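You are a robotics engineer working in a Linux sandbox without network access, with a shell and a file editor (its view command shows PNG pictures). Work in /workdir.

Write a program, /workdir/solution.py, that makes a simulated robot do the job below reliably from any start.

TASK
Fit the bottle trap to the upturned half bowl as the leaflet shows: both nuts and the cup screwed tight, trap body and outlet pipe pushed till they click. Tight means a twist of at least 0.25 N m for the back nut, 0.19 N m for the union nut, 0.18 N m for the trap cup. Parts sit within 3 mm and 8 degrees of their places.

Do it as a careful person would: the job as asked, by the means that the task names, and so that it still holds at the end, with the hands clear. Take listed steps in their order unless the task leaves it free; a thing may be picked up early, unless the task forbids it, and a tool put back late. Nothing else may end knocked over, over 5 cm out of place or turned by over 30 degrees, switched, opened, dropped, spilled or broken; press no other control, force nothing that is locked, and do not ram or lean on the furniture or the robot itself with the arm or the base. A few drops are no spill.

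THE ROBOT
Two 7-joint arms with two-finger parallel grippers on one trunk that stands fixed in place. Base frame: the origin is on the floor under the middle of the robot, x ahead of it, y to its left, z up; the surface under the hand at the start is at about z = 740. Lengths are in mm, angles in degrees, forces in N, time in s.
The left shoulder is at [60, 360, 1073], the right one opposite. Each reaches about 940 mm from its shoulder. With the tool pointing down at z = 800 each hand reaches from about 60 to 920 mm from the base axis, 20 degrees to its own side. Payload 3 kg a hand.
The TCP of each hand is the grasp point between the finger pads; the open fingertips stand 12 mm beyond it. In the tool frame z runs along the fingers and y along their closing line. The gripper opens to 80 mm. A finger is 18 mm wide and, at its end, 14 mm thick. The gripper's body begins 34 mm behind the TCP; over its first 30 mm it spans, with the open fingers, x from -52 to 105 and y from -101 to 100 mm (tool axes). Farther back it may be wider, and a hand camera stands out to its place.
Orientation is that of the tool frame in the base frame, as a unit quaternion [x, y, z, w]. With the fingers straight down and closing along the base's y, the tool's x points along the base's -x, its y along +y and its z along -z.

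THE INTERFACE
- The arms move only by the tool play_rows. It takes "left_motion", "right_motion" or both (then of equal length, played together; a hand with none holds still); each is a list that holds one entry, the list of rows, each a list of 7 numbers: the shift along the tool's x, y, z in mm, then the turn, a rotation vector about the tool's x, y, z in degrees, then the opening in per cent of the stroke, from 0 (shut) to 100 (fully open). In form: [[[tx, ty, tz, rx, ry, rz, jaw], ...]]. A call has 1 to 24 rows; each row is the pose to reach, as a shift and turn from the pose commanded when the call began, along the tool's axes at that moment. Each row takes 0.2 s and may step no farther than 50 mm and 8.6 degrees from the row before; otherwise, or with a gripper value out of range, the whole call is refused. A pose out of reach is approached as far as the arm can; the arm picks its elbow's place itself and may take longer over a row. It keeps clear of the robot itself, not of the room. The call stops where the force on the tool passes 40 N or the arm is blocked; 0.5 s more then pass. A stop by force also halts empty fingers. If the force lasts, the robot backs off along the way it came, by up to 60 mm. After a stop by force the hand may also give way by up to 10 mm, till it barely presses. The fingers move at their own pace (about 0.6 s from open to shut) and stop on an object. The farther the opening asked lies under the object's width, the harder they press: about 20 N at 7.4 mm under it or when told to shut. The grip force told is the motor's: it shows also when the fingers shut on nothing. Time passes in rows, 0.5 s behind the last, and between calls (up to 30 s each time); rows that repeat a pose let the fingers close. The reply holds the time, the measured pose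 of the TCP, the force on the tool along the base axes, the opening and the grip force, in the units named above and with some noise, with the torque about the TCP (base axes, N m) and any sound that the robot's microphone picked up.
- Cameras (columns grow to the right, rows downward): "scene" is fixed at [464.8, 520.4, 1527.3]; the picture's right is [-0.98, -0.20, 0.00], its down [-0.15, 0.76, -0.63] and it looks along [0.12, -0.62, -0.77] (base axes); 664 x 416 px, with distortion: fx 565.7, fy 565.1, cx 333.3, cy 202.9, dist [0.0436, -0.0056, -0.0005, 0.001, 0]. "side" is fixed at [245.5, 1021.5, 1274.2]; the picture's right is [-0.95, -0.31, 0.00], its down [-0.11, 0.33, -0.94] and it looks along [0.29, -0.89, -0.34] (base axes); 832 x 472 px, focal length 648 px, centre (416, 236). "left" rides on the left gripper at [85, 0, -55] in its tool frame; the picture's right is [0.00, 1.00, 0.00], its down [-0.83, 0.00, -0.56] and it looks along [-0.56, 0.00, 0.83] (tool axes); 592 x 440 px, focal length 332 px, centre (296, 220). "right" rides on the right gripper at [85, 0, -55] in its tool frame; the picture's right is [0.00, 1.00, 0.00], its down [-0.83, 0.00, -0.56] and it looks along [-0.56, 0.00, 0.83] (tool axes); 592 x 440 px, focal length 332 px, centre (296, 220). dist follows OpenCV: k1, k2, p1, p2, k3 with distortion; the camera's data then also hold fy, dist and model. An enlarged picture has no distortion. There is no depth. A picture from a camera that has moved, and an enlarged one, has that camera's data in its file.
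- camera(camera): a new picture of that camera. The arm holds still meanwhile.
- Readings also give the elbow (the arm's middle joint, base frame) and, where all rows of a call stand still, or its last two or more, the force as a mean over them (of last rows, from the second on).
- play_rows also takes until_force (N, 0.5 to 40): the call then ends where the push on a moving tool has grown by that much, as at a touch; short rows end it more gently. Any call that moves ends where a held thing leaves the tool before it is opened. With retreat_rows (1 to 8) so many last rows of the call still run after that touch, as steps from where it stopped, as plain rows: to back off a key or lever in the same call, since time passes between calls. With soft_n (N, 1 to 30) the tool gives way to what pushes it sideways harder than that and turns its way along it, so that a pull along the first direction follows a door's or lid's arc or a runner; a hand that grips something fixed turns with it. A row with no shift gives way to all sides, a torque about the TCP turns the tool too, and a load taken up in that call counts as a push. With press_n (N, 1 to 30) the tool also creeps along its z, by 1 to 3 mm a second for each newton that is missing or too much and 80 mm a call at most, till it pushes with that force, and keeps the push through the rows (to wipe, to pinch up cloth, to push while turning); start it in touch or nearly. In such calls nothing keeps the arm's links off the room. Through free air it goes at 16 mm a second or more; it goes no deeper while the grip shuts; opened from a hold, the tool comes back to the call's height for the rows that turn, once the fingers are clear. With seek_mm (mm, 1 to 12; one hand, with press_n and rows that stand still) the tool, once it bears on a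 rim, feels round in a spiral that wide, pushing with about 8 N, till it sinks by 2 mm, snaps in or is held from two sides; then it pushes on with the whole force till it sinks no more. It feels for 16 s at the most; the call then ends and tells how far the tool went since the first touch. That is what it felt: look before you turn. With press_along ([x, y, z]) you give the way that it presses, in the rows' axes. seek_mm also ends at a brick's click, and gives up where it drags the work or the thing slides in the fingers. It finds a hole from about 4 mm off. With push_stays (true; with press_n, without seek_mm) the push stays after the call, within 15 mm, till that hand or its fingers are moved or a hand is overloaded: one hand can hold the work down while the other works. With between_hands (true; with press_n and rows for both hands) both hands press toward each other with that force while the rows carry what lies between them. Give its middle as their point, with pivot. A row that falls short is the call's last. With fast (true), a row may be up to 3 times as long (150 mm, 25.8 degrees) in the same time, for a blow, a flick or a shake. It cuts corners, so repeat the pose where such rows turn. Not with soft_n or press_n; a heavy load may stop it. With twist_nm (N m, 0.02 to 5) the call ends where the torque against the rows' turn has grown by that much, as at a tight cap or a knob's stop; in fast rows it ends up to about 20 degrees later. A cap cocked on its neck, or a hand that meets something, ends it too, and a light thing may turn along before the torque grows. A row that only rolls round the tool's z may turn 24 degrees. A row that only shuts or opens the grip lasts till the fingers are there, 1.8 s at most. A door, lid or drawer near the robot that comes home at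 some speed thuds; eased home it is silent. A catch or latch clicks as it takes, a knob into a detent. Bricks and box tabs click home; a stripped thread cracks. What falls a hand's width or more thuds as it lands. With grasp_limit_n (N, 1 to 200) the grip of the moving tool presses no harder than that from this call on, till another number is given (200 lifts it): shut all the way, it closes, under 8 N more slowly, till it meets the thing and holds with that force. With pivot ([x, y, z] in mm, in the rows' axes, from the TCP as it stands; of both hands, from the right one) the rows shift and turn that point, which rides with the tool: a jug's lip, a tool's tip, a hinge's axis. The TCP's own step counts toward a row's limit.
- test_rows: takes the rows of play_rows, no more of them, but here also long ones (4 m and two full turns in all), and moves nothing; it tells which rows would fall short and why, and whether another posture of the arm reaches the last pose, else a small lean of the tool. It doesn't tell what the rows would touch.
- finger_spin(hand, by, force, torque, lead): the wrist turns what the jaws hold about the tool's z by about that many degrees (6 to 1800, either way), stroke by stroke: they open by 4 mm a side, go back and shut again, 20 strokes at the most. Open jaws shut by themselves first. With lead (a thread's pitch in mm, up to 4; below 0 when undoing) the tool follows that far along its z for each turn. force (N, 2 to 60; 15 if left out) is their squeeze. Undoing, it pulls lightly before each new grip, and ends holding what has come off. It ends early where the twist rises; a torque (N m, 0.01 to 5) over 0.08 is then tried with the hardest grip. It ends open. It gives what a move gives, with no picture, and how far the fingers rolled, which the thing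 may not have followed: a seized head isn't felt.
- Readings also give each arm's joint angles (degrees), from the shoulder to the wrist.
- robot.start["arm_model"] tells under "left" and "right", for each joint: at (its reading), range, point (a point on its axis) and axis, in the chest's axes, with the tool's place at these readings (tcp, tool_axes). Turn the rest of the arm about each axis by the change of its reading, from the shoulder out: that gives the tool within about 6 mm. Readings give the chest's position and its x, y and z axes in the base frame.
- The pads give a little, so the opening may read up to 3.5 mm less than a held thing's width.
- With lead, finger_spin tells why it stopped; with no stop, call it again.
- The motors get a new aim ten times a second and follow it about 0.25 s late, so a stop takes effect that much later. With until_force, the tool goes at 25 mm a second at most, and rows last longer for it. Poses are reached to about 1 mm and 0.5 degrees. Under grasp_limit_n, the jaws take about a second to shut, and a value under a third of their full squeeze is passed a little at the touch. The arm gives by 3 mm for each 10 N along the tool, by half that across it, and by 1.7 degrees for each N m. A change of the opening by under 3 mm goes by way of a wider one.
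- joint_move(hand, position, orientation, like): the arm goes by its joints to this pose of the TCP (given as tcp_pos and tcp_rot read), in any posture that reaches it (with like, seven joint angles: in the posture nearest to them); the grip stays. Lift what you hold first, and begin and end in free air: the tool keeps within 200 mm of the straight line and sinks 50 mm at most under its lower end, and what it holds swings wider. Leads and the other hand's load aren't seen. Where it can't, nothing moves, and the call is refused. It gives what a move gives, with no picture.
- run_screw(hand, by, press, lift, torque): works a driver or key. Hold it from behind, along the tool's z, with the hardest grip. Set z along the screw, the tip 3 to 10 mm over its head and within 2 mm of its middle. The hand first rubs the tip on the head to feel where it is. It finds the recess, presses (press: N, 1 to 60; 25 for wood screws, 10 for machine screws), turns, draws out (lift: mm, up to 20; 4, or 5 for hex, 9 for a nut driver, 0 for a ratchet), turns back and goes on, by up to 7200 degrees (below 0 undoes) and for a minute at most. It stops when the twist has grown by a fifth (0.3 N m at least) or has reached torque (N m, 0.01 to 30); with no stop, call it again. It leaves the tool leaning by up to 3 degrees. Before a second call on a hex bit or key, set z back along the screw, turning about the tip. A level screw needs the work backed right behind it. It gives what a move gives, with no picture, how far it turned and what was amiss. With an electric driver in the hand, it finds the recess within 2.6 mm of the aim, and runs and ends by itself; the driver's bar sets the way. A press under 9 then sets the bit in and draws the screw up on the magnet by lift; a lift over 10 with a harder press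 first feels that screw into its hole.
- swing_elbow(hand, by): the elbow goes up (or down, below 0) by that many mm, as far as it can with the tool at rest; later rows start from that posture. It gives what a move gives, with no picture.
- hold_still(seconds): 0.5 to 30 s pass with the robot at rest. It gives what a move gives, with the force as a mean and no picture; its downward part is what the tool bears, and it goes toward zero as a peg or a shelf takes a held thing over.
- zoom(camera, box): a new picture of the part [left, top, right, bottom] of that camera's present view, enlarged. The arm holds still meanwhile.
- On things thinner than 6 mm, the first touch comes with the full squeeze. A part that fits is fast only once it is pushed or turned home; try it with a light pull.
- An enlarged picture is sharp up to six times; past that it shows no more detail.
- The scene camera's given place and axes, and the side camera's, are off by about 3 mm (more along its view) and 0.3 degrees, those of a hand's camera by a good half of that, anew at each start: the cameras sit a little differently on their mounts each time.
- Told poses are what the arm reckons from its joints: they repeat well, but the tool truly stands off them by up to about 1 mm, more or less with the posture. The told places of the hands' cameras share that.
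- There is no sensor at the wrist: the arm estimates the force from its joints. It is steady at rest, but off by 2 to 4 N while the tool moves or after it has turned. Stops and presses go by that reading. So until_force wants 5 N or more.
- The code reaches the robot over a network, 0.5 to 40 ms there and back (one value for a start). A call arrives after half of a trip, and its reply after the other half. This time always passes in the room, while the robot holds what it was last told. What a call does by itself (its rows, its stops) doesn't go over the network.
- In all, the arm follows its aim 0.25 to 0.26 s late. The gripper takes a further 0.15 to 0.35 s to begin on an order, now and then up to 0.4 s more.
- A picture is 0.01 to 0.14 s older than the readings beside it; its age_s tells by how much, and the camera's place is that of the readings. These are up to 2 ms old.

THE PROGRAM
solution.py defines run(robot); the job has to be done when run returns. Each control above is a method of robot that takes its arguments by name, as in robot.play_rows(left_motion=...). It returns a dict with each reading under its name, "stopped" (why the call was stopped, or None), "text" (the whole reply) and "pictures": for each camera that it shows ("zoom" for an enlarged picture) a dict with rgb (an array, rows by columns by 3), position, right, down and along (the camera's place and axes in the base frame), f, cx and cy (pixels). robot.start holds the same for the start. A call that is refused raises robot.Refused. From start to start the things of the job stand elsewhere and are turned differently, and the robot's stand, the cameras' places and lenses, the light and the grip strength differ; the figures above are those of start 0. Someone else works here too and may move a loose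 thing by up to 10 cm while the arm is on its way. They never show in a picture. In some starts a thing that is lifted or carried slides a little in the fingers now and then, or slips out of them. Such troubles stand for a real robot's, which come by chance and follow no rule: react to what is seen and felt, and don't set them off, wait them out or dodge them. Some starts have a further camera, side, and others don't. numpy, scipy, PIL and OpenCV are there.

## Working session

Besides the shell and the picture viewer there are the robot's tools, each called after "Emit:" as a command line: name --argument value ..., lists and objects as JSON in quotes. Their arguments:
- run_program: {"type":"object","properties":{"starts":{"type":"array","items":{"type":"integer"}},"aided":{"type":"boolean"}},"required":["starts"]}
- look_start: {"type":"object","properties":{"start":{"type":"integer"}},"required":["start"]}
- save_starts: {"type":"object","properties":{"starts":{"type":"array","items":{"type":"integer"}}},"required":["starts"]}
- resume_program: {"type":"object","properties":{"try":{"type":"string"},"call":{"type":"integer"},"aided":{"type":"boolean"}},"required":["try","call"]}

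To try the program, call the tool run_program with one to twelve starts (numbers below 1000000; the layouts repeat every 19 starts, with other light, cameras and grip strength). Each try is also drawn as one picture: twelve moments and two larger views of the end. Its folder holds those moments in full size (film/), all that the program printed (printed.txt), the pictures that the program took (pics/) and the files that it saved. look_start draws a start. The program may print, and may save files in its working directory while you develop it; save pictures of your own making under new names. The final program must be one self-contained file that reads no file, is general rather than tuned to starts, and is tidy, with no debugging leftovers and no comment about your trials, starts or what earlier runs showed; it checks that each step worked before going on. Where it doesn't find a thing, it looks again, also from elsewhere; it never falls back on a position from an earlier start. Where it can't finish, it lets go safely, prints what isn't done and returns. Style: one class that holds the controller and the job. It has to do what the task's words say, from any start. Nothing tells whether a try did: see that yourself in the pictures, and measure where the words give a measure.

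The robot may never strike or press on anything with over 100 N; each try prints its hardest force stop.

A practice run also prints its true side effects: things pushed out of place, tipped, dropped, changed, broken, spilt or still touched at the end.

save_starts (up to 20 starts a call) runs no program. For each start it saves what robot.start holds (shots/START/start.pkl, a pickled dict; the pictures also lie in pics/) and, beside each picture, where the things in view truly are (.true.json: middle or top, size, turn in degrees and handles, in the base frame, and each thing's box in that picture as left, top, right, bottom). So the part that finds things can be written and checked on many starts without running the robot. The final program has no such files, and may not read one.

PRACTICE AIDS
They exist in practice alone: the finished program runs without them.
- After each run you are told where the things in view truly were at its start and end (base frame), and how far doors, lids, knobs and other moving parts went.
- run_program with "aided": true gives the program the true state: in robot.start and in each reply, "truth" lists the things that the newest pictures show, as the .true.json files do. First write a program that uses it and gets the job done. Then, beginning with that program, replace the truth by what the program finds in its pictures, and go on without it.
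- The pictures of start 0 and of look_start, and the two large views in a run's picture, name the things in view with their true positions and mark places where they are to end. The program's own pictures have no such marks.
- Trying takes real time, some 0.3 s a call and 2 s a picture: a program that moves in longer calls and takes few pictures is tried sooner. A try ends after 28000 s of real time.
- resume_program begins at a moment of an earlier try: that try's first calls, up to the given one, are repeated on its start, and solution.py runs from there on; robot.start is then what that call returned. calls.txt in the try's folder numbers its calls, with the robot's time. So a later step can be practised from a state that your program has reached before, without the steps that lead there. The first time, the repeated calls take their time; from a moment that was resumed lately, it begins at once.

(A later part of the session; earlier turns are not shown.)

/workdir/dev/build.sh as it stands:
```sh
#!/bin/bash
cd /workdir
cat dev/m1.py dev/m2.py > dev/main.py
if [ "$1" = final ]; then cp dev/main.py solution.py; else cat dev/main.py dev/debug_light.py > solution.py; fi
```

```bash
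cd /workdir; dev/build.sh final; echo "=== 117"; tail -32 runs/051_start117/log.txt | cut -c1-230; echo "=== 111"; grep -E "stroke \((union nut|trap cup)|over seat (union|trap cup)|measure_bowl \[" runs/051_start111/log.txt | sed -E 's/^\[[0-9]+ [0-9.]+\] //; s/stroke \(//' | awk '/11 3 3/{printf "F%s ",$NF; next} /-4 -2 -2/{printf "b%s ",$NF; next} {print ""; printf "%s",$0}' | tr -d ')' | cut -c1-700
```

```text
=== 117
    try: r = f(s, *a, **k)
             ~^^^^^^^^^^^^
  File "solution.py", line 812, in unwind
    reply = self.robot.joint_move(hand=self.hand, position=home.tolist(), like=list(map(float, like)),
                                  orientation=Rotation.from_matrix(tool(yaw, lean)).as_quat().tolist())
  File "solution.py", line 1643, in g
    try: r = f(**kw)
             ~^^^^^^
           ~~~~~~~~~~~~^^
Refused: it found no way there; nothing moved

[930 1476.6]     call play l  [559.8, 240.1, 1130.0] F [-0.9, -0.3, -0.6] T -0.1 w 34.7 g 38.0 q [-83, 40, 109, 118, -30, 75, -63]  
[931 1477.6]     call join l {'hand': 'left'} [559.8, 240.1, 1129.6] F [-0.4, 0.0, -1.6] T -0.13 w 34.7 g 37.8 q [9, -8, 2, 120, 11, 69, -94]  
[931 1481.3] unwind () -> None
[932 1481.3]     call play l  [522.6, -255.9, 847.8] F [-1.6, 0.6, 0.1] T -0.02 w 34.7 g 37.7 q [43, 53, 12, 74, -3, 48, -48]  
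[933 1486.7]     call play l  [524.9, -256.0, 847.6] F [-0.8, 0.5, -0.5] T -0.05 w 34.7 g 37.8 q [43, 54, 12, 73, -3, 48, -48]  
[934 1487.6]   fit measure_held [ 524.2 -256.9  779.9] axis [ 0.7 -0.1] yaw -0.2 score 0.91 seen 0.80
[934 1487.6] held [10.5 -0.2 66.9] [-9.7  0.4]
[935 1487.6]     call play l  [525.6, -256.2, 822.2] F [-0.1, 0.2, -1.0] T 0.03 w 34.7 g 37.9 q [43, 56, 12, 73, -4, 46, -48]  
[936 1488.8]     call play l {'until_force': 7} [525.2, -256.7, 807.7] F [0.3, -0.6, -0.3] T -0.11 w 34.7 g 37.9 q [43, 58, 12, 72, -4, 45, -48]  
[936 1490.5] lower ([ 525.3 -256.2  807.3] -100.00 -9.76 3) -> 0.37
[937 1490.5]     call play l  [525.2, -256.7, 807.7] F [0.4, -0.4, -0.5] T -0.09 w 46.0 g 0.0 q [43, 58, 12, 72, -4, 45, -48]  
[938 1492.0]     call play l {'grasp_limit_n': 200} [525.2, -256.6, 807.7] F [0.6, -0.6, -0.5] T -0.08 w 46.0 g 0.0 q [43, 58, 12, 72, -4, 45, -48]  
[939 1493.2]     call play l  [525.1, -256.0, 886.8] F [-1.2, -0.8, -0.1] T -0.07 w 46.0 g 0.1 q [43, 50, 13, 73, -4, 51, -48]  
[939 1494.5] set_down () -> None
[940 1494.5]     call play l  [359.0, 408.8, 1069.6] F [-0.5, -1.3, -2.4] T -0.1 w 46.0 g 0.0 q [4, -48, -12, 160, -9, 67, -15]  
[941 1499.8]     call play l  [329.2, 520.9, 1100.3] F [-3.9, -0.9, -2.3] T -0.18 w 46.0 g 0.1 q [-8, -48, -20, 154, -15, 73, -17]  
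[941 1501.5] END ['rubber washer', 'fibre washer', 'back nut', 'flanged seal', 'tailpiece', 'union nut', 'trap body', 'cup seal']
=== 111

  fit measure_bowl [610.1 -13.5 810.1] axis [-0.  0.] yaw -90.4 score 1.00 seen 0.75
measure_bowl [610.1 -13.5 810. ] -90.4
over seat union nut 0.63 bowl [609.3 -14.6 810. ]
union nut 187.16 85.00 -> (85.06 0.01
union nut 187.16 85.00 -> (85.43 0.03
union nut 187.16 85.00 -> (84.57 0.06
union nut 187.16 85.00 -> (85.38 -0.01
union nut 187.16 85.00 -> (84.77 0.05
union nut 187.16 85.00 -> (85.35 0.10
union nut 187.16 85.00 -> (85.04 0.01
union nut 187.16 85.00 -> (85.28 -0.03
union nut 187.16 85.00 -> (84.99 -0.05
union nut 187.16 85.00 -> (85.00 -0.05
union nut 187.16 85.00 -> (85.10 -0.08
union nut 187.16 85.00 -> (85.00 0.07
union nut 187.16 49.03 -> (48.82 0.17F0.64 b-0.30 F0.50 b-0.31 F0.74 b-0.43 F0.98 
  fit measure_bowl [609.2 -15.5 810. ] axis [-0.  0.] yaw -110.5 score 0.96 seen 0.50
measure_bowl [609.2 -15.5 810. ] -110.5
over seat union nut 0.04 bowl [610.  -15.5 810. ]
over seat trap cup -0.09 bowl [610.3 -13.9 810. ]
trap cup 0.81 160.00 -> (159.72 0.07
trap cup 0.81 160.00 -> (160.08 -0.05
trap cup 0.81 160.00 -> (159.83 0.07
trap cup 0.81 160.00 -> (160.19 0.00
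trap cup 0.81 160.00 -> (159.94 0.02
trap cup 0.81 80.24 -> (80.26 0.04F-0.03 F-0.07 F0.02 F0.02 F0.02 F0.02 F0.10 F-0.03 F0.07 F-0.00 F0.02 F0.06 F0.08 F0.11 F0.07 F0.00 F0.04 F0.01 F0.07 F0.04 F-0.05 F0.07 F0.03 F-0.02 F-0.02 F0.03 F0.15 F-0.05 F0.11 F0.05 F-0.00 F0.19 F0.11 F0.04 F0.00 F0.07 F-0.01 F0.15 F-0.00 F0.16 F0.04 F0.15 F0.07 F0.00 F0.07 F0.07 F0.03 F0.03 F-0.01 F0.06 F0.00 F-0.05 F0.09 F0.04 F0.07 F0.02 F0.06 F0.02 F-0.03 F-0.04 
  fit measure_bowl [609.9 -14.4 810.4] axis [-0.  0.] yaw -110.3 score 0.81 seen 0.73
measure_bowl [609.9 -14.4 810. ] -110.3
over seat trap cup -1.04 bowl [610.3 -14.2 810. ]F0.00 F0.02 F0.11 F0.03 F0.03 F0.07 F0.05 F0.02 F0.05 F0.03 F0.00 F0.13 F0.07 F-0.02 F0.09 F0.09 F0.00 F0.06 F0.10 F0.01 F0.03 F0.08 F0.02 F0.08 F0.03 F0.07 F0.06 F0.04 F0.04 F0.00 F0.03 F-0.01 F0.16 F0.08 F0.00 F0.03 F0.02 F0.06 F-0.08 F0.08 F0.10 F0.13 F-0.02 F0.06 F0.06 F0.00 F0.05 F0.05 F0.04 F0.10 F0.18 F0.01 F0.01 F-0.08 F0.11 F0.06 F-0.01 F0.02 F0.04 F0.08 
  fit measure_bowl [609.8 -14.4 810.4] axis [-0.  0.] yaw -110.1 score 0.70 seen 0.71
measure_bowl [609.8 -14.4 810. ] -110.1
over seat trap cup -0.94 bowl [610.8 -15.  810. ]F0.03 F0.07 F-0.03 F0.02 F0.01 F0.05 F0.05 F0.00 F0.04 F0.02 F0.04 F0.03 F-0.01 F-0.01 F0.02 F0.05 F-0.03 F0.03 F-0.00 F0.05 F0.07 F-0.02 F0.00 F0.14 F0.11 F0.06 F0.04 F0.14 F0.12 F-0.02 F0.06 F0.02 F0.05 F0.17 F-0.01 F-0.03 F0.02 F0.11 F0.01 F0.03 F-0.05 F0.06 F0.06 F0.11 F0.07 F0.05 F0.06 F0.01 F0.04 F0.07 F0.07 F0.04 F0.02 F0.07 F0.07 F0.09 F0.09 F-0.05 F0.14 F0.07 
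```

```bash
cd /workdir; echo "=== 112"; grep -nE "stroke \(trap cup|heard|measure_swivel|measure_mouth|measure_bowl \[|over seat (trap|union)|aim " runs/051_start112/log.txt | sed -n '/trap body/,$p' | cut -c1-200 | sed -E 's/call play.*(heard)/\1/' | head -70; echo "=== 110"; grep -vE "call play" runs/051_start110/log.txt | sed -n '/DONE union/,$p' | cut -c1-200 | head -40; echo; for s in 110 112 113 114 115 116 117 118 119; do echo -n "$s: "; grep -E "stroke \(union nut|over seat union" runs/051_start$s/log.txt | awk '/11 3 3/{printf "F%s ",$NF; next} /-4 -2 -2/{printf "b%s ",$NF; next} /over seat/{printf " H%s ",$7}' | tr -d ')'; echo; done
```

```text
=== 112
1184:[953 1449.5] aim (trap body) -> ([654.8  35.3 944.2] 161.49 -0.34 23.80)
1194:[961 1464.7]     heard: snap']
1201:[966 1472.7] over seat trap body -0.09 bowl [655.1  34.4 810. ]
1220:[980 1497.4]   fit measure_mouth [655.2  34.3 810.1] axis [ 0. -0.] yaw 156.7 score 0.91 seen 1.00
1221:[980 1497.4] aim (cup seal) -> ([655.5  34.6 958. ] 4.47 0.37 12.40)
1255:[1004 1533.8]   fit measure_mouth [654.9  34.8 810. ] axis [-0. -0.] yaw 156.7 score 0.80 seen 1.00
1256:[1004 1533.8] aim (dip tube) -> ([653.8  34.2 982.1] -140.01 0.53 46.40)
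1297:[1030 1573.3]   fit measure_mouth [655.   34.8 809.6] axis [-0. -0.] yaw 156.7 score 0.76 seen 1.00
1298:[1030 1573.3] aim (trap cup) -> ([655.4  34.7 991.2] -50.05 -0.33 9.40)
1305:[1037 1581.1]     call play l {'until_force': 7} [655.0, 34.6, 998.5] F [0.4, 1.0, 1.1] T 0.03 w 56.3 g 7.6 q [41, 27, -15, 93, 8, 61, -26] stopped in row 5 (left hand): the force on the tool cha
1313:[1042 1587.5] over seat trap cup 0.82 bowl [654.4  34.2 810. ]
1321:[1049 1603.5] stroke (trap cup 6.27 160.00) -> (160.25 -0.04)
1327:[1054 1618.9] stroke (trap cup 6.27 160.00) -> (160.39 0.01)
1333:[1059 1634.4] stroke (trap cup 6.27 160.00) -> (160.03 0.04)
1339:[1064 1649.6] stroke (trap cup 6.27 160.00) -> (160.03 -0.11)
1343:[1068 1657.8]     heard: snap']
1345:[1069 1664.8] stroke (trap cup 6.27 160.00) -> (159.92 -0.06)
1352:[1075 1679.2] stroke (trap cup 6.27 79.38) -> (79.18 0.02)
1361:[1083 1688.9] stroke (trap cup -63.73 11 3 3) -> (17.35 -0.02)
1369:[1090 1697.6] stroke (trap cup -63.73 11 3 3) -> (16.94 -0.02)
1377:[1097 1706.9] stroke (trap cup -63.73 11 3 3) -> (16.94 0.02)
1386:[1105 1716.8] stroke (trap cup -63.73 11 3 3) -> (17.10 0.00)
1394:[1112 1725.8] stroke (trap cup -63.73 11 3 3) -> (17.02 -0.05)
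1402:[1119 1734.9] stroke (trap cup -63.73 11 3 3) -> (16.61 0.05)
1410:[1126 1743.5] stroke (trap cup -63.73 11 3 3) -> (16.86 0.34)
1418:[1133 1751.6] stroke (trap cup -80.73 -4 -2 -2) -> (-7.98 -0.10)
1426:[1140 1760.2] stroke (trap cup -63.73 11 3 3) -> (16.94 0.49)
1434:[1147 1768.3] stroke (trap cup -80.73 -4 -2 -2) -> (-8.14 -0.24)
1445:[1157 1785.8] stroke (trap cup -63.73 11 3 3) -> (16.77 0.67)
1455:[1166 1796.7] stroke (trap cup -80.73 -4 -2 -2) -> (-8.14 -0.36)
1466:[1176 1813.4] stroke (trap cup -63.73 11 3 3) -> (17.02 0.82)
1473:[1180 1816.8]   fit measure_bowl [653.8  35.7 810. ] axis [-0. -0.] yaw 152.0 score 0.92 seen 0.38
1474:[1180 1816.8] measure_bowl [653.8  35.7 810. ] 152.0
1477:[1182 1819.1] over seat trap cup -0.25 bowl [654.   35.4 810. ]
1479:[1184 1820.7]   fit measure_mouth [674.5  56.5 809.7] axis [-0. -0.] yaw 152.0 score 0.27 seen 1.00
1481:[1186 1822.5]   fit measure_mouth [667.7  45.  810. ] axis [0. 0.] yaw 152.0 score 0.31 seen 1.00
1482:[1186 1822.5] measure_swivel () -> None
1500:[1199 1841.3]   fit measure_mouth [665.1  41.4 809.4] axis [-0.  0.] yaw 152.0 score 0.40 seen 1.00
1502:[1201 1843.2]   fit measure_bowl [653.5  35.9 810.1] axis [0. 0.] yaw 152.2 score 0.59 seen 0.69
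1504:[1203 1847.9]   fit measure_bowl [653.6  35.5 810. ] axis [ 0. -0.] yaw 152.1 score 0.95 seen 0.22
1506:[1205 1850.5]   fit measure_bowl [653.7  35.7 810. ] axis [-0. -0.] yaw 152.1 score 1.00 seen 0.37
1507:[1205 1850.5] measure_bowl [653.7  35.7 810. ] 152.1
1508:[1205 1850.5] aim (outlet pipe) -> None
1513:[1208 1866.8]   fit measure_mouth [679.9  10.  809.9] axis [-0. -0.] yaw 152.1 score 0.06 seen 1.00
1515:[1210 1868.5]   fit measure_bowl [653.3  35.5 810. ] axis [0. 0.] yaw 152.2 score 0.61 seen 0.70
1517:[1212 1873.2]   fit measure_bowl [667.9  22.  810. ] axis [ 0. -0.] yaw 139.4 score 0.27 seen 0.55
1519:[1214 1875.4]   fit measure_bowl [653.6  35.8 810. ] axis [-0. -0.] yaw 152.2 score 0.98 seen 0.37
1520:[1214 1875.4] measure_bowl [653.6  35.8 810. ] 152.2
1521:[1214 1875.4] aim (outlet pipe) -> None
1526:[1217 1889.4]   fit measure_mouth [665.1  43.2 810.2] axis [-0. -0.] yaw 152.2 score 0.36 seen 1.00
1528:[1219 1891.3]   fit measure_bowl [653.3  35.7 810.1] axis [0. 0.] yaw 152.2 score 0.63 seen 0.68
1530:[1221 1895.8]   fit measure_bowl [652.6  35.6 810. ] axis [-0. -0.] yaw 152.8 score 0.95 seen 0.21
1532:[1223 1898.4]   fit measure_bowl [653.7  35.7 810. ] axis [-0. -0.] yaw 152.1 score 1.00 seen 0.37
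1533:[1223 1898.4] measure_bowl [653.7  35.7 810. ] 152.1
1534:[1223 1898.4] aim (outlet pipe) -> None
1539:[1226 1914.2]   fit measure_mouth [680.6  10.9 810. ] axis [-0. -0.] yaw 152.1 score 0.05 seen 1.00
1541:[1228 1916.0]   fit measure_bowl [653.5  35.3 810. ] axis [0. 0.] yaw 152.2 score 0.60 seen 0.70
1543:[1230 1920.4]   fit measure_bowl [639.5  22.  810. ] axis [0. 0.] yaw 129.6 score 0.22 seen 0.56
1545:[1232 1923.0]   fit measure_bowl [653.7  35.9 810. ] axis [-0. -0.] yaw 152.2 score 0.99 seen 0.37
1546:[1232 1923.0] measure_bowl [653.7  35.9 810. ] 152.2
1547:[1232 1923.0] aim (outlet pipe) -> None
1584:[1254 1971.8]   fit measure_mouth [638.3   9.2 810. ] axis [0. 0.] yaw 152.2 score 0.08 seen 1.00
1586:[1256 1974.2]   fit measure_bowl [653.6  35.4 810.1] axis [0. 0.] yaw 152.2 score 0.63 seen 0.70
1588:[1258 1978.7]   fit measure_bowl [667.6  21.8 810. ] axis [-0.  0.] yaw 139.4 score 0.31 seen 0.55
1590:[1260 1981.0]   fit measure_bowl [653.5  35.8 810. ] axis [-0. -0.] yaw 152.3 score 0.98 seen 0.38
1591:[1260 1981.0] measure_bowl [653.5  35.8 810. ] 152.3
1592:[1260 1981.0] aim (outlet pipe) -> None
1597:[1263 1996.3]   fit measure_mouth [665.3  43.  810. ] axis [-0. -0.] yaw 152.3 score 0.39 seen 1.00
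1599:[1265 1998.2]   fit measure_bowl [653.6  36.  810.1] axis [0. 0.] yaw 152.1 score 0.65 seen 0.68
1601:[1267 2002.7]   fit measure_bowl [653.1  35.9 810. ] axis [ 0. -0.] yaw 152.6 score 0.93 seen 0.21
=== 110
[636 1049.4] DONE union nut cpu 105
[636 1049.4] grasps trap body 66 ((24.71 right -276.72 0) (26.61 right 78.28 0))
[636 1049.4] grasps trap body 66 ((24.71 right -276.72 0) (26.61 right 78.28 0))
[639 1052.8]   fit pick [ 648.9 -333.5  739.3] axis [0. 0.] yaw -96.7 score 0.84 seen 1.00
[640 1052.8]   standing trap cup [(0.08, array([ 651., -308.,  740.])), (0.03, array([ 650., -322.,  740.])), (0.03, array([ 650., -380.,  740.]))]
[640 1052.8]   standing dip tube [(0.09, array([ 642., -388.,  740.])), (0.04, array([ 648., -348.,  740.])), (0.03, array([ 647., -337.,  740.]))]
[640 1052.8]   standing outlet pipe [(0.05, array([ 642., -390.,  740.])), (0.03, array([ 645., -341.,  740.])), (0.02, array([ 653., -342.,  740.]))]
[643 1058.5] lower ([ 648.9 -333.5  797. ] -276.65 0) -> 0.20
[645 1061.1] pick trap body right ([ 648.2 -334.   826.5] 83.35 0.18) held [-0.3  0.  57.2] 56.7
[646 1064.2] !! aim (trap body) LookupError('the trap body slipped out of the fingers') 
[646 1064.2] !! insert (trap body) LookupError('the trap body slipped out of the fingers') 
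[655 1072.3]   lying trap body [ 582. -298.  740.] [(0.01, array([ 637., -245.,  753.]), -139), (0.01, array([ 642., -253.,  752.]), -146)]
[655 1072.3]   lying trap body [718. 198. 740.] [(0.0, array([734., 189., 753.]), 90), (0.0, array([736., 189., 753.]), 84)]
[655 1072.3]   lying trap body [ 774. -142.  740.] [(0.01, array([ 712., -103.,  753.]), -13), (0.01, array([ 708., -123.,  754.]), -4)]
[655 1072.3]   lying trap body [870.  86. 740.] [(0.06, array([867.,  49., 753.]), 100), (0.06, array([890.,  59., 753.]), 111)]
[655 1072.3]   lying trap body [866.  86. 740.] [(0.06, array([867.,  49., 753.]), 100), (0.06, array([890.,  59., 753.]), 111)]
[655 1072.3]   standing trap body [(0.02, array([ 617., -167.,  740.])), (0.02, array([601., -71., 810.])), (0.02, array([ 595., -374.,  740.]))]
[696 1145.9]   lying trap body [ 582. -338.  740.] [(0.03, array([ 619., -333.,  754.]), -133), (0.03, array([ 528., -316.,  753.]), -36)]
[696 1145.9]   lying trap body [ 734. -234.  740.] [(0.01, array([ 781., -228.,  752.]), -171), (0.01, array([ 752., -271.,  753.]), 105)]
[696 1145.9]   lying trap body [ 734. -502.  740.] [(0.02, array([ 671., -482.,  753.]), 5), (0.02, array([ 674., -483.,  753.]), 14)]
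[696 1145.9]   lying trap body [ 846. -346.  740.] [(0.04, array([ 818., -307.,  753.]), -14), (0.04, array([ 815., -309.,  756.]), -12)]
[696 1145.9]   lying trap body [510. -98. 740.] [(0.01, array([ 522., -153.,  753.]), 60), (0.01, array([ 509., -152.,  752.]), 51)]
[696 1145.9]   standing trap body [(0.07, array([1060., -149.,  810.])), (0.04, array([ 993., -151.,  810.])), (0.04, array([1022., -181.,  810.]))]
[696 1145.9] !! search (trap body) RuntimeError('the trap body was not found') 
[696 1145.9] !! fit_part (trap body) RuntimeError('the trap body was not found') 
[697 1179.1] END ['rubber washer', 'fibre washer', 'back nut', 'flanged seal', 'tailpiece', 'union nut']

110:  H-0.24 F-0.03 F0.56 b-0.00 F0.39 b0.03 F-0.01 F0.60 b-0.06 F0.48 b-0.11 F0.56 b0.06 F-0.02 F0.00 F0.43 b-0.04 F0.00 F-0.02 F0.25 b-0.32 F0.56 b-0.51 F0.40 b-0.31 F0.32  H-0.42 
112:  H0.38  H0.40 F0.01 F0.36 b0.04 F0.23 b-0.06 F0.28 b0.02 F0.37 b0.04 F0.48 b-0.09 F0.53 b-0.03 F0.91 b-0.03 F0.98 b0.03 F-0.11 F0.86 b-0.18 F0.86 b-0.06 F0.87 b0.04 F0.65 b0.16 F0.28 b-0.06 F0.72 b0.05 F-0.00 F1.01 b-0.09 F0.96 b0.06 F0.80 b-0.05 F0.62 b-0.15 F-0.08 F-0.07 F0.63 b0.10 F-0.01 F-0.08 F0.45 b0.00 F0.53 b0.06 F-0.11 F0.15 F0.84 b0.07 F0.62 b-0.39 F0.71 b-0.60 F0.52 b-0.68 F0.40  H-0.41 
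113:  H0.36 F0.09 F0.04 F0.03 F0.84 b-0.10 F0.77 b-0.04 F0.43 b-0.26 F0.66 b0.04 F0.37 b-0.04 F0.55 b-0.06 F0.56 b0.01 F0.54 b-0.29 F-0.06 F-0.03 F1.17 b0.15 F1.09 b-0.05 F-0.06 F1.03 b-0.13 F0.00 F1.08 b-0.16 F-0.04 F0.02 F0.44 b-0.40 F0.58 b-0.65 F0.28 b-0.40 F0.64  H-0.26 
114:  H-0.59 F-0.10 F0.78 b-0.16 F0.10 F0.64 b-0.02 F0.56 b-0.13 F0.73 b-0.04 F0.44 b0.01 F0.53 b0.01 F-0.07 F-0.11 F0.01 F0.66 b-0.07 F0.44 b-0.07 F0.13 F0.56 b-0.07 F0.13 F0.49 b-0.31 F0.17 F0.48 b-0.54 F0.59 b-0.56 F0.61 b-0.21 F0.72 b-0.67 F0.49  H-0.41 
115:  H0.39  H0.37 F-0.01 F0.19 F0.61 b-0.04 F0.52 b-0.03 F0.69 b-0.01 F0.61 b-0.01 F0.01 F0.24 b-0.10 F0.69 b-0.12 F0.56 b0.03 F0.58 b-0.13 F0.69 b-0.03 F0.08 F0.34 b-0.04 F0.13 F0.08 F-0.04 F0.11 F0.29 b-0.30 F0.34 b-0.39 F0.68 b-0.40 F0.29  H-0.36 
116:  H0.17 F0.08 F0.43 b-0.22 F0.74 b-0.09 F-0.03 F-0.01 F-0.01 F0.72 b-0.09 F0.01 F0.13 F0.45 b-0.22 F0.85 b-0.06 F0.51 b0.03 F0.64 b-0.07 F0.11 F0.75 b-0.04 F0.88 b0.00 F-0.05 F0.67 b0.01 F-0.01 F0.55 b-0.34 F0.61 b-0.85 F0.57 b-0.67 F0.52  H-0.68 
117:  H-0.14 F0.12 F0.77 b-0.01 F0.55 b-0.41 F-0.09 F0.74 b-0.31 F0.85 b-0.10 F-0.03 F0.82 b0.07 F0.83 b-0.04 F0.74 b-0.13 F0.13 F-0.15 F0.65 b-0.09 F0.79 b0.01 F0.32 b0.03 F-0.03 F0.07 F0.80 b-0.03 F0.61 b-0.04 F0.07 F0.66 b-0.74 F0.65 b-0.43 F0.48 b-0.76 F0.73  H1.33 
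118:  H-0.11 F-0.05 F-0.08 F0.81 b-0.21 F0.79 b-0.33 F0.74 b-0.14 F0.84 b-0.28 F0.74 b0.12 F0.05 F0.19 F0.34 b-0.07 F0.36 b0.01 F0.74 b-0.00 F0.01 F-0.02 F0.56 b0.04 F0.66 b0.08 F0.14 F0.39 b0.05 F0.01 F0.14 F0.15 F0.72 b-0.43 F0.63 b-0.58 F0.56 b-0.65 F0.24  H-0.83 
119:  H0.87 F0.23 b-0.14 F-0.01 F0.42 b-0.03 F0.12 F0.73 b0.05 F0.68 b-0.05 F0.43 b-0.03 F0.43 b-0.08 F0.01 F0.58 b-0.05 F-0.00 F0.01 F0.45 b-0.10 F-0.08 F0.24 b-0.14 F0.24 b-0.26 F0.65 b-0.21 F0.52 b-0.31 F0.45 b-0.53 F0.37  H0.04 
```

```bash
cd /workdir; sed -n '/DONE cup seal/,$p' runs/051_start117/log.txt | grep -E "^\[" | cut -c1-210 | head -42; grep -c "heard.*pop" runs/051_start11*/log.txt; grep -h "heard" runs/051_start112/log.txt | sed -E 's/call play.*(heard)/\1/' | cut -c1-120; grep -E "measure_swivel|straighten" runs/051_start11*/log.txt | cut -c1-100
```

```text
[918 1454.0] DONE cup seal cpu 145
[918 1454.0] grasps dip tube 308 ((20.04 left -100.00 -10) (20.05 right 60.00 0))
[918 1454.0] grasps dip tube 308 ((20.04 left -100.00 -10) (20.05 right 60.00 0))
[920 1454.0]     call play l  [525.8, -256.6, 858.0] F [0.7, 0.8, 0.3] T 0.01 w 48.0 g 0.1 q [20, 65, 50, 71, -45, 57, -30]  
[921 1462.0]   fit pick [ 524.9 -257.1  739.3] axis [0. 0.] yaw -0.0 score 0.92 seen 1.00
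[922 1462.0]   standing outlet pipe [(0.16, array([ 527., -248.,  740.])), (0.02, array([ 548., -270.,  740.])), (0.01, array([ 619., -264.,  740.]))]
[922 1462.0]   standing trap cup [(0.01, array([ 487., -318.,  740.])), (0.01, array([ 557., -314.,  740.])), (0.01, array([ 482., -317.,  740.]))]
[923 1462.0]     call play l  [525.0, -256.1, 826.3] F [0.8, -0.2, 1.0] T 0.04 w 48.0 g 0.1 q [20, 68, 49, 70, -45, 54, -30]  
[924 1463.7]     call play l {'until_force': 7} [524.9, -256.2, 807.3] F [0.1, 0.5, -0.1] T 0.0 w 48.0 g 0.1 q [22, 69, 47, 70, -46, 53, -30]  
[924 1465.2] lower ([ 525.1 -256.1  807.8] -100.00 -10) -> -0.52
[925 1465.2]     call play l  [524.9, -256.2, 807.3] F [0.3, 0.4, 0.2] T -0.04 w 35.1 g 37.9 q [22, 69, 47, 70, -46, 53, -30]  
[926 1467.2]     call play l  [525.0, -256.2, 837.4] F [0.1, 0.9, -0.2] T -0.05 w 35.1 g 37.7 q [20, 68, 50, 70, -46, 57, -30]  
[926 1468.4] pick dip tube left ([ 525.  -256.2  837.4] -99.90 -9.82) held [10.5 -0.  66.5] 35.1
[927 1468.4]     call play l  [549.2, -2.1, 1048.0] F [-0.6, -0.1, -0.4] T -0.1 w 34.7 g 38.3 q [-35, 34, 80, 110, -30, 60, -45]  
[928 1472.7]     call play l  [561.3, 239.8, 1131.0] F [0.6, 0.0, -0.3] T -0.08 w 34.7 g 37.5 q [-82, 40, 108, 118, -30, 75, -63]  
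[928 1475.5]   REFUSED joint_move Refused('it found no way there; nothing moved')
[928 1475.5] !! unwind () Refused('it found no way there; nothing moved') Traceback (most recent call last):
[928 1475.5] !! aim (dip tube) Refused('it found no way there; nothing moved') Traceback (most recent call last):
[928 1475.5] !! insert (dip tube) Refused('it found no way there; nothing moved') Traceback (most recent call last):
[929 1475.5]     call play l  [559.8, 240.1, 1130.0] F [-0.7, -0.4, -0.7] T -0.1 w 34.7 g 37.4 q [-83, 40, 109, 118, -30, 75, -63]  
[929 1476.6]   REFUSED joint_move Refused('it found no way there; nothing moved')
[929 1476.6] !! unwind () Refused('it found no way there; nothing moved') Traceback (most recent call last):
[929 1476.6] !! set_down () Refused('it found no way there; nothing moved') Traceback (most recent call last):
[929 1476.6] !! fit_part (dip tube) Refused('it found no way there; nothing moved') Traceback (most recent call last):
[930 1476.6]     call play l  [559.8, 240.1, 1130.0] F [-0.9, -0.3, -0.6] T -0.1 w 34.7 g 38.0 q [-83, 40, 109, 118, -30, 75, -63]  
[931 1477.6]     call join l {'hand': 'left'} [559.8, 240.1, 1129.6] F [-0.4, 0.0, -1.6] T -0.13 w 34.7 g 37.8 q [9, -8, 2, 120, 11, 69, -94]  
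[931 1481.3] unwind () -> None
[932 1481.3]     call play l  [522.6, -255.9, 847.8] F [-1.6, 0.6, 0.1] T -0.02 w 34.7 g 37.7 q [43, 53, 12, 74, -3, 48, -48]  
[933 1486.7]     call play l  [524.9, -256.0, 847.6] F [-0.8, 0.5, -0.5] T -0.05 w 34.7 g 37.8 q [43, 54, 12, 73, -3, 48, -48]  
[934 1487.6]   fit measure_held [ 524.2 -256.9  779.9] axis [ 0.7 -0.1] yaw -0.2 score 0.91 seen 0.80
[934 1487.6] held [10.5 -0.2 66.9] [-9.7  0.4]
[935 1487.6]     call play l  [525.6, -256.2, 822.2] F [-0.1, 0.2, -1.0] T 0.03 w 34.7 g 37.9 q [43, 56, 12, 73, -4, 46, -48]  
[936 1488.8]     call play l {'until_force': 7} [525.2, -256.7, 807.7] F [0.3, -0.6, -0.3] T -0.11 w 34.7 g 37.9 q [43, 58, 12, 72, -4, 45, -48]  
[936 1490.5] lower ([ 525.3 -256.2  807.3] -100.00 -9.76 3) -> 0.37
[937 1490.5]     call play l  [525.2, -256.7, 807.7] F [0.4, -0.4, -0.5] T -0.09 w 46.0 g 0.0 q [43, 58, 12, 72, -4, 45, -48]  
[938 1492.0]     call play l {'grasp_limit_n': 200} [525.2, -256.6, 807.7] F [0.6, -0.6, -0.5] T -0.08 w 46.0 g 0.0 q [43, 58, 12, 72, -4, 45, -48]  
[939 1493.2]     call play l  [525.1, -256.0, 886.8] F [-1.2, -0.8, -0.1] T -0.07 w 46.0 g 0.1 q [43, 50, 13, 73, -4, 51, -48]  
[939 1494.5] set_down () -> None
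[940 1494.5]     call play l  [359.0, 408.8, 1069.6] F [-0.5, -1.3, -2.4] T -0.1 w 46.0 g 0.0 q [4, -48, -12, 160, -9, 67, -15]  
[941 1499.8]     call play l  [329.2, 520.9, 1100.3] F [-3.9, -0.9, -2.3] T -0.18 w 46.0 g 0.1 q [-8, -48, -20, 154, -15, 73, -17]  
[941 1501.5] END ['rubber washer', 'fibre washer', 'back nut', 'flanged seal', 'tailpiece', 'union nut', 'trap body', 'cup seal']
runs/051_start110/log.txt:0
runs/051_start111/log.txt:0
runs/051_start112/log.txt:1
runs/051_start113/log.txt:0
runs/051_start114/log.txt:0
runs/051_start115/log.txt:0
runs/051_start116/log.txt:0
runs/051_start117/log.txt:0
runs/051_start118/log.txt:1
runs/051_start119/log.txt:0
[961 1464.7]     heard: snap']
[1037 1581.1]     heard: pop', "stopped in row 5 (left hand): the force on the tool changed by as much as was asked; the
[1068 1657.8]     heard: snap']
runs/051_start112/log.txt:[1186 1822.5] measure_swivel () -> None
runs/051_start113/log.txt:[991 1608.0] measure_swivel () -> -0.67
runs/051_start114/log.txt:[974 1553.2] measure_swivel () -> -1.80
runs/051_start115/log.txt:[1154 1826.5] measure_swivel () -> -1.67
runs/051_start116/log.txt:[923 1486.3] measure_swivel () -> -1.43
runs/051_start118/log.txt:[934 1511.6] measure_swivel () -> -0.49
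runs/051_start119/log.txt:[1049 1647.6] measure_swivel () -> -1.63
```

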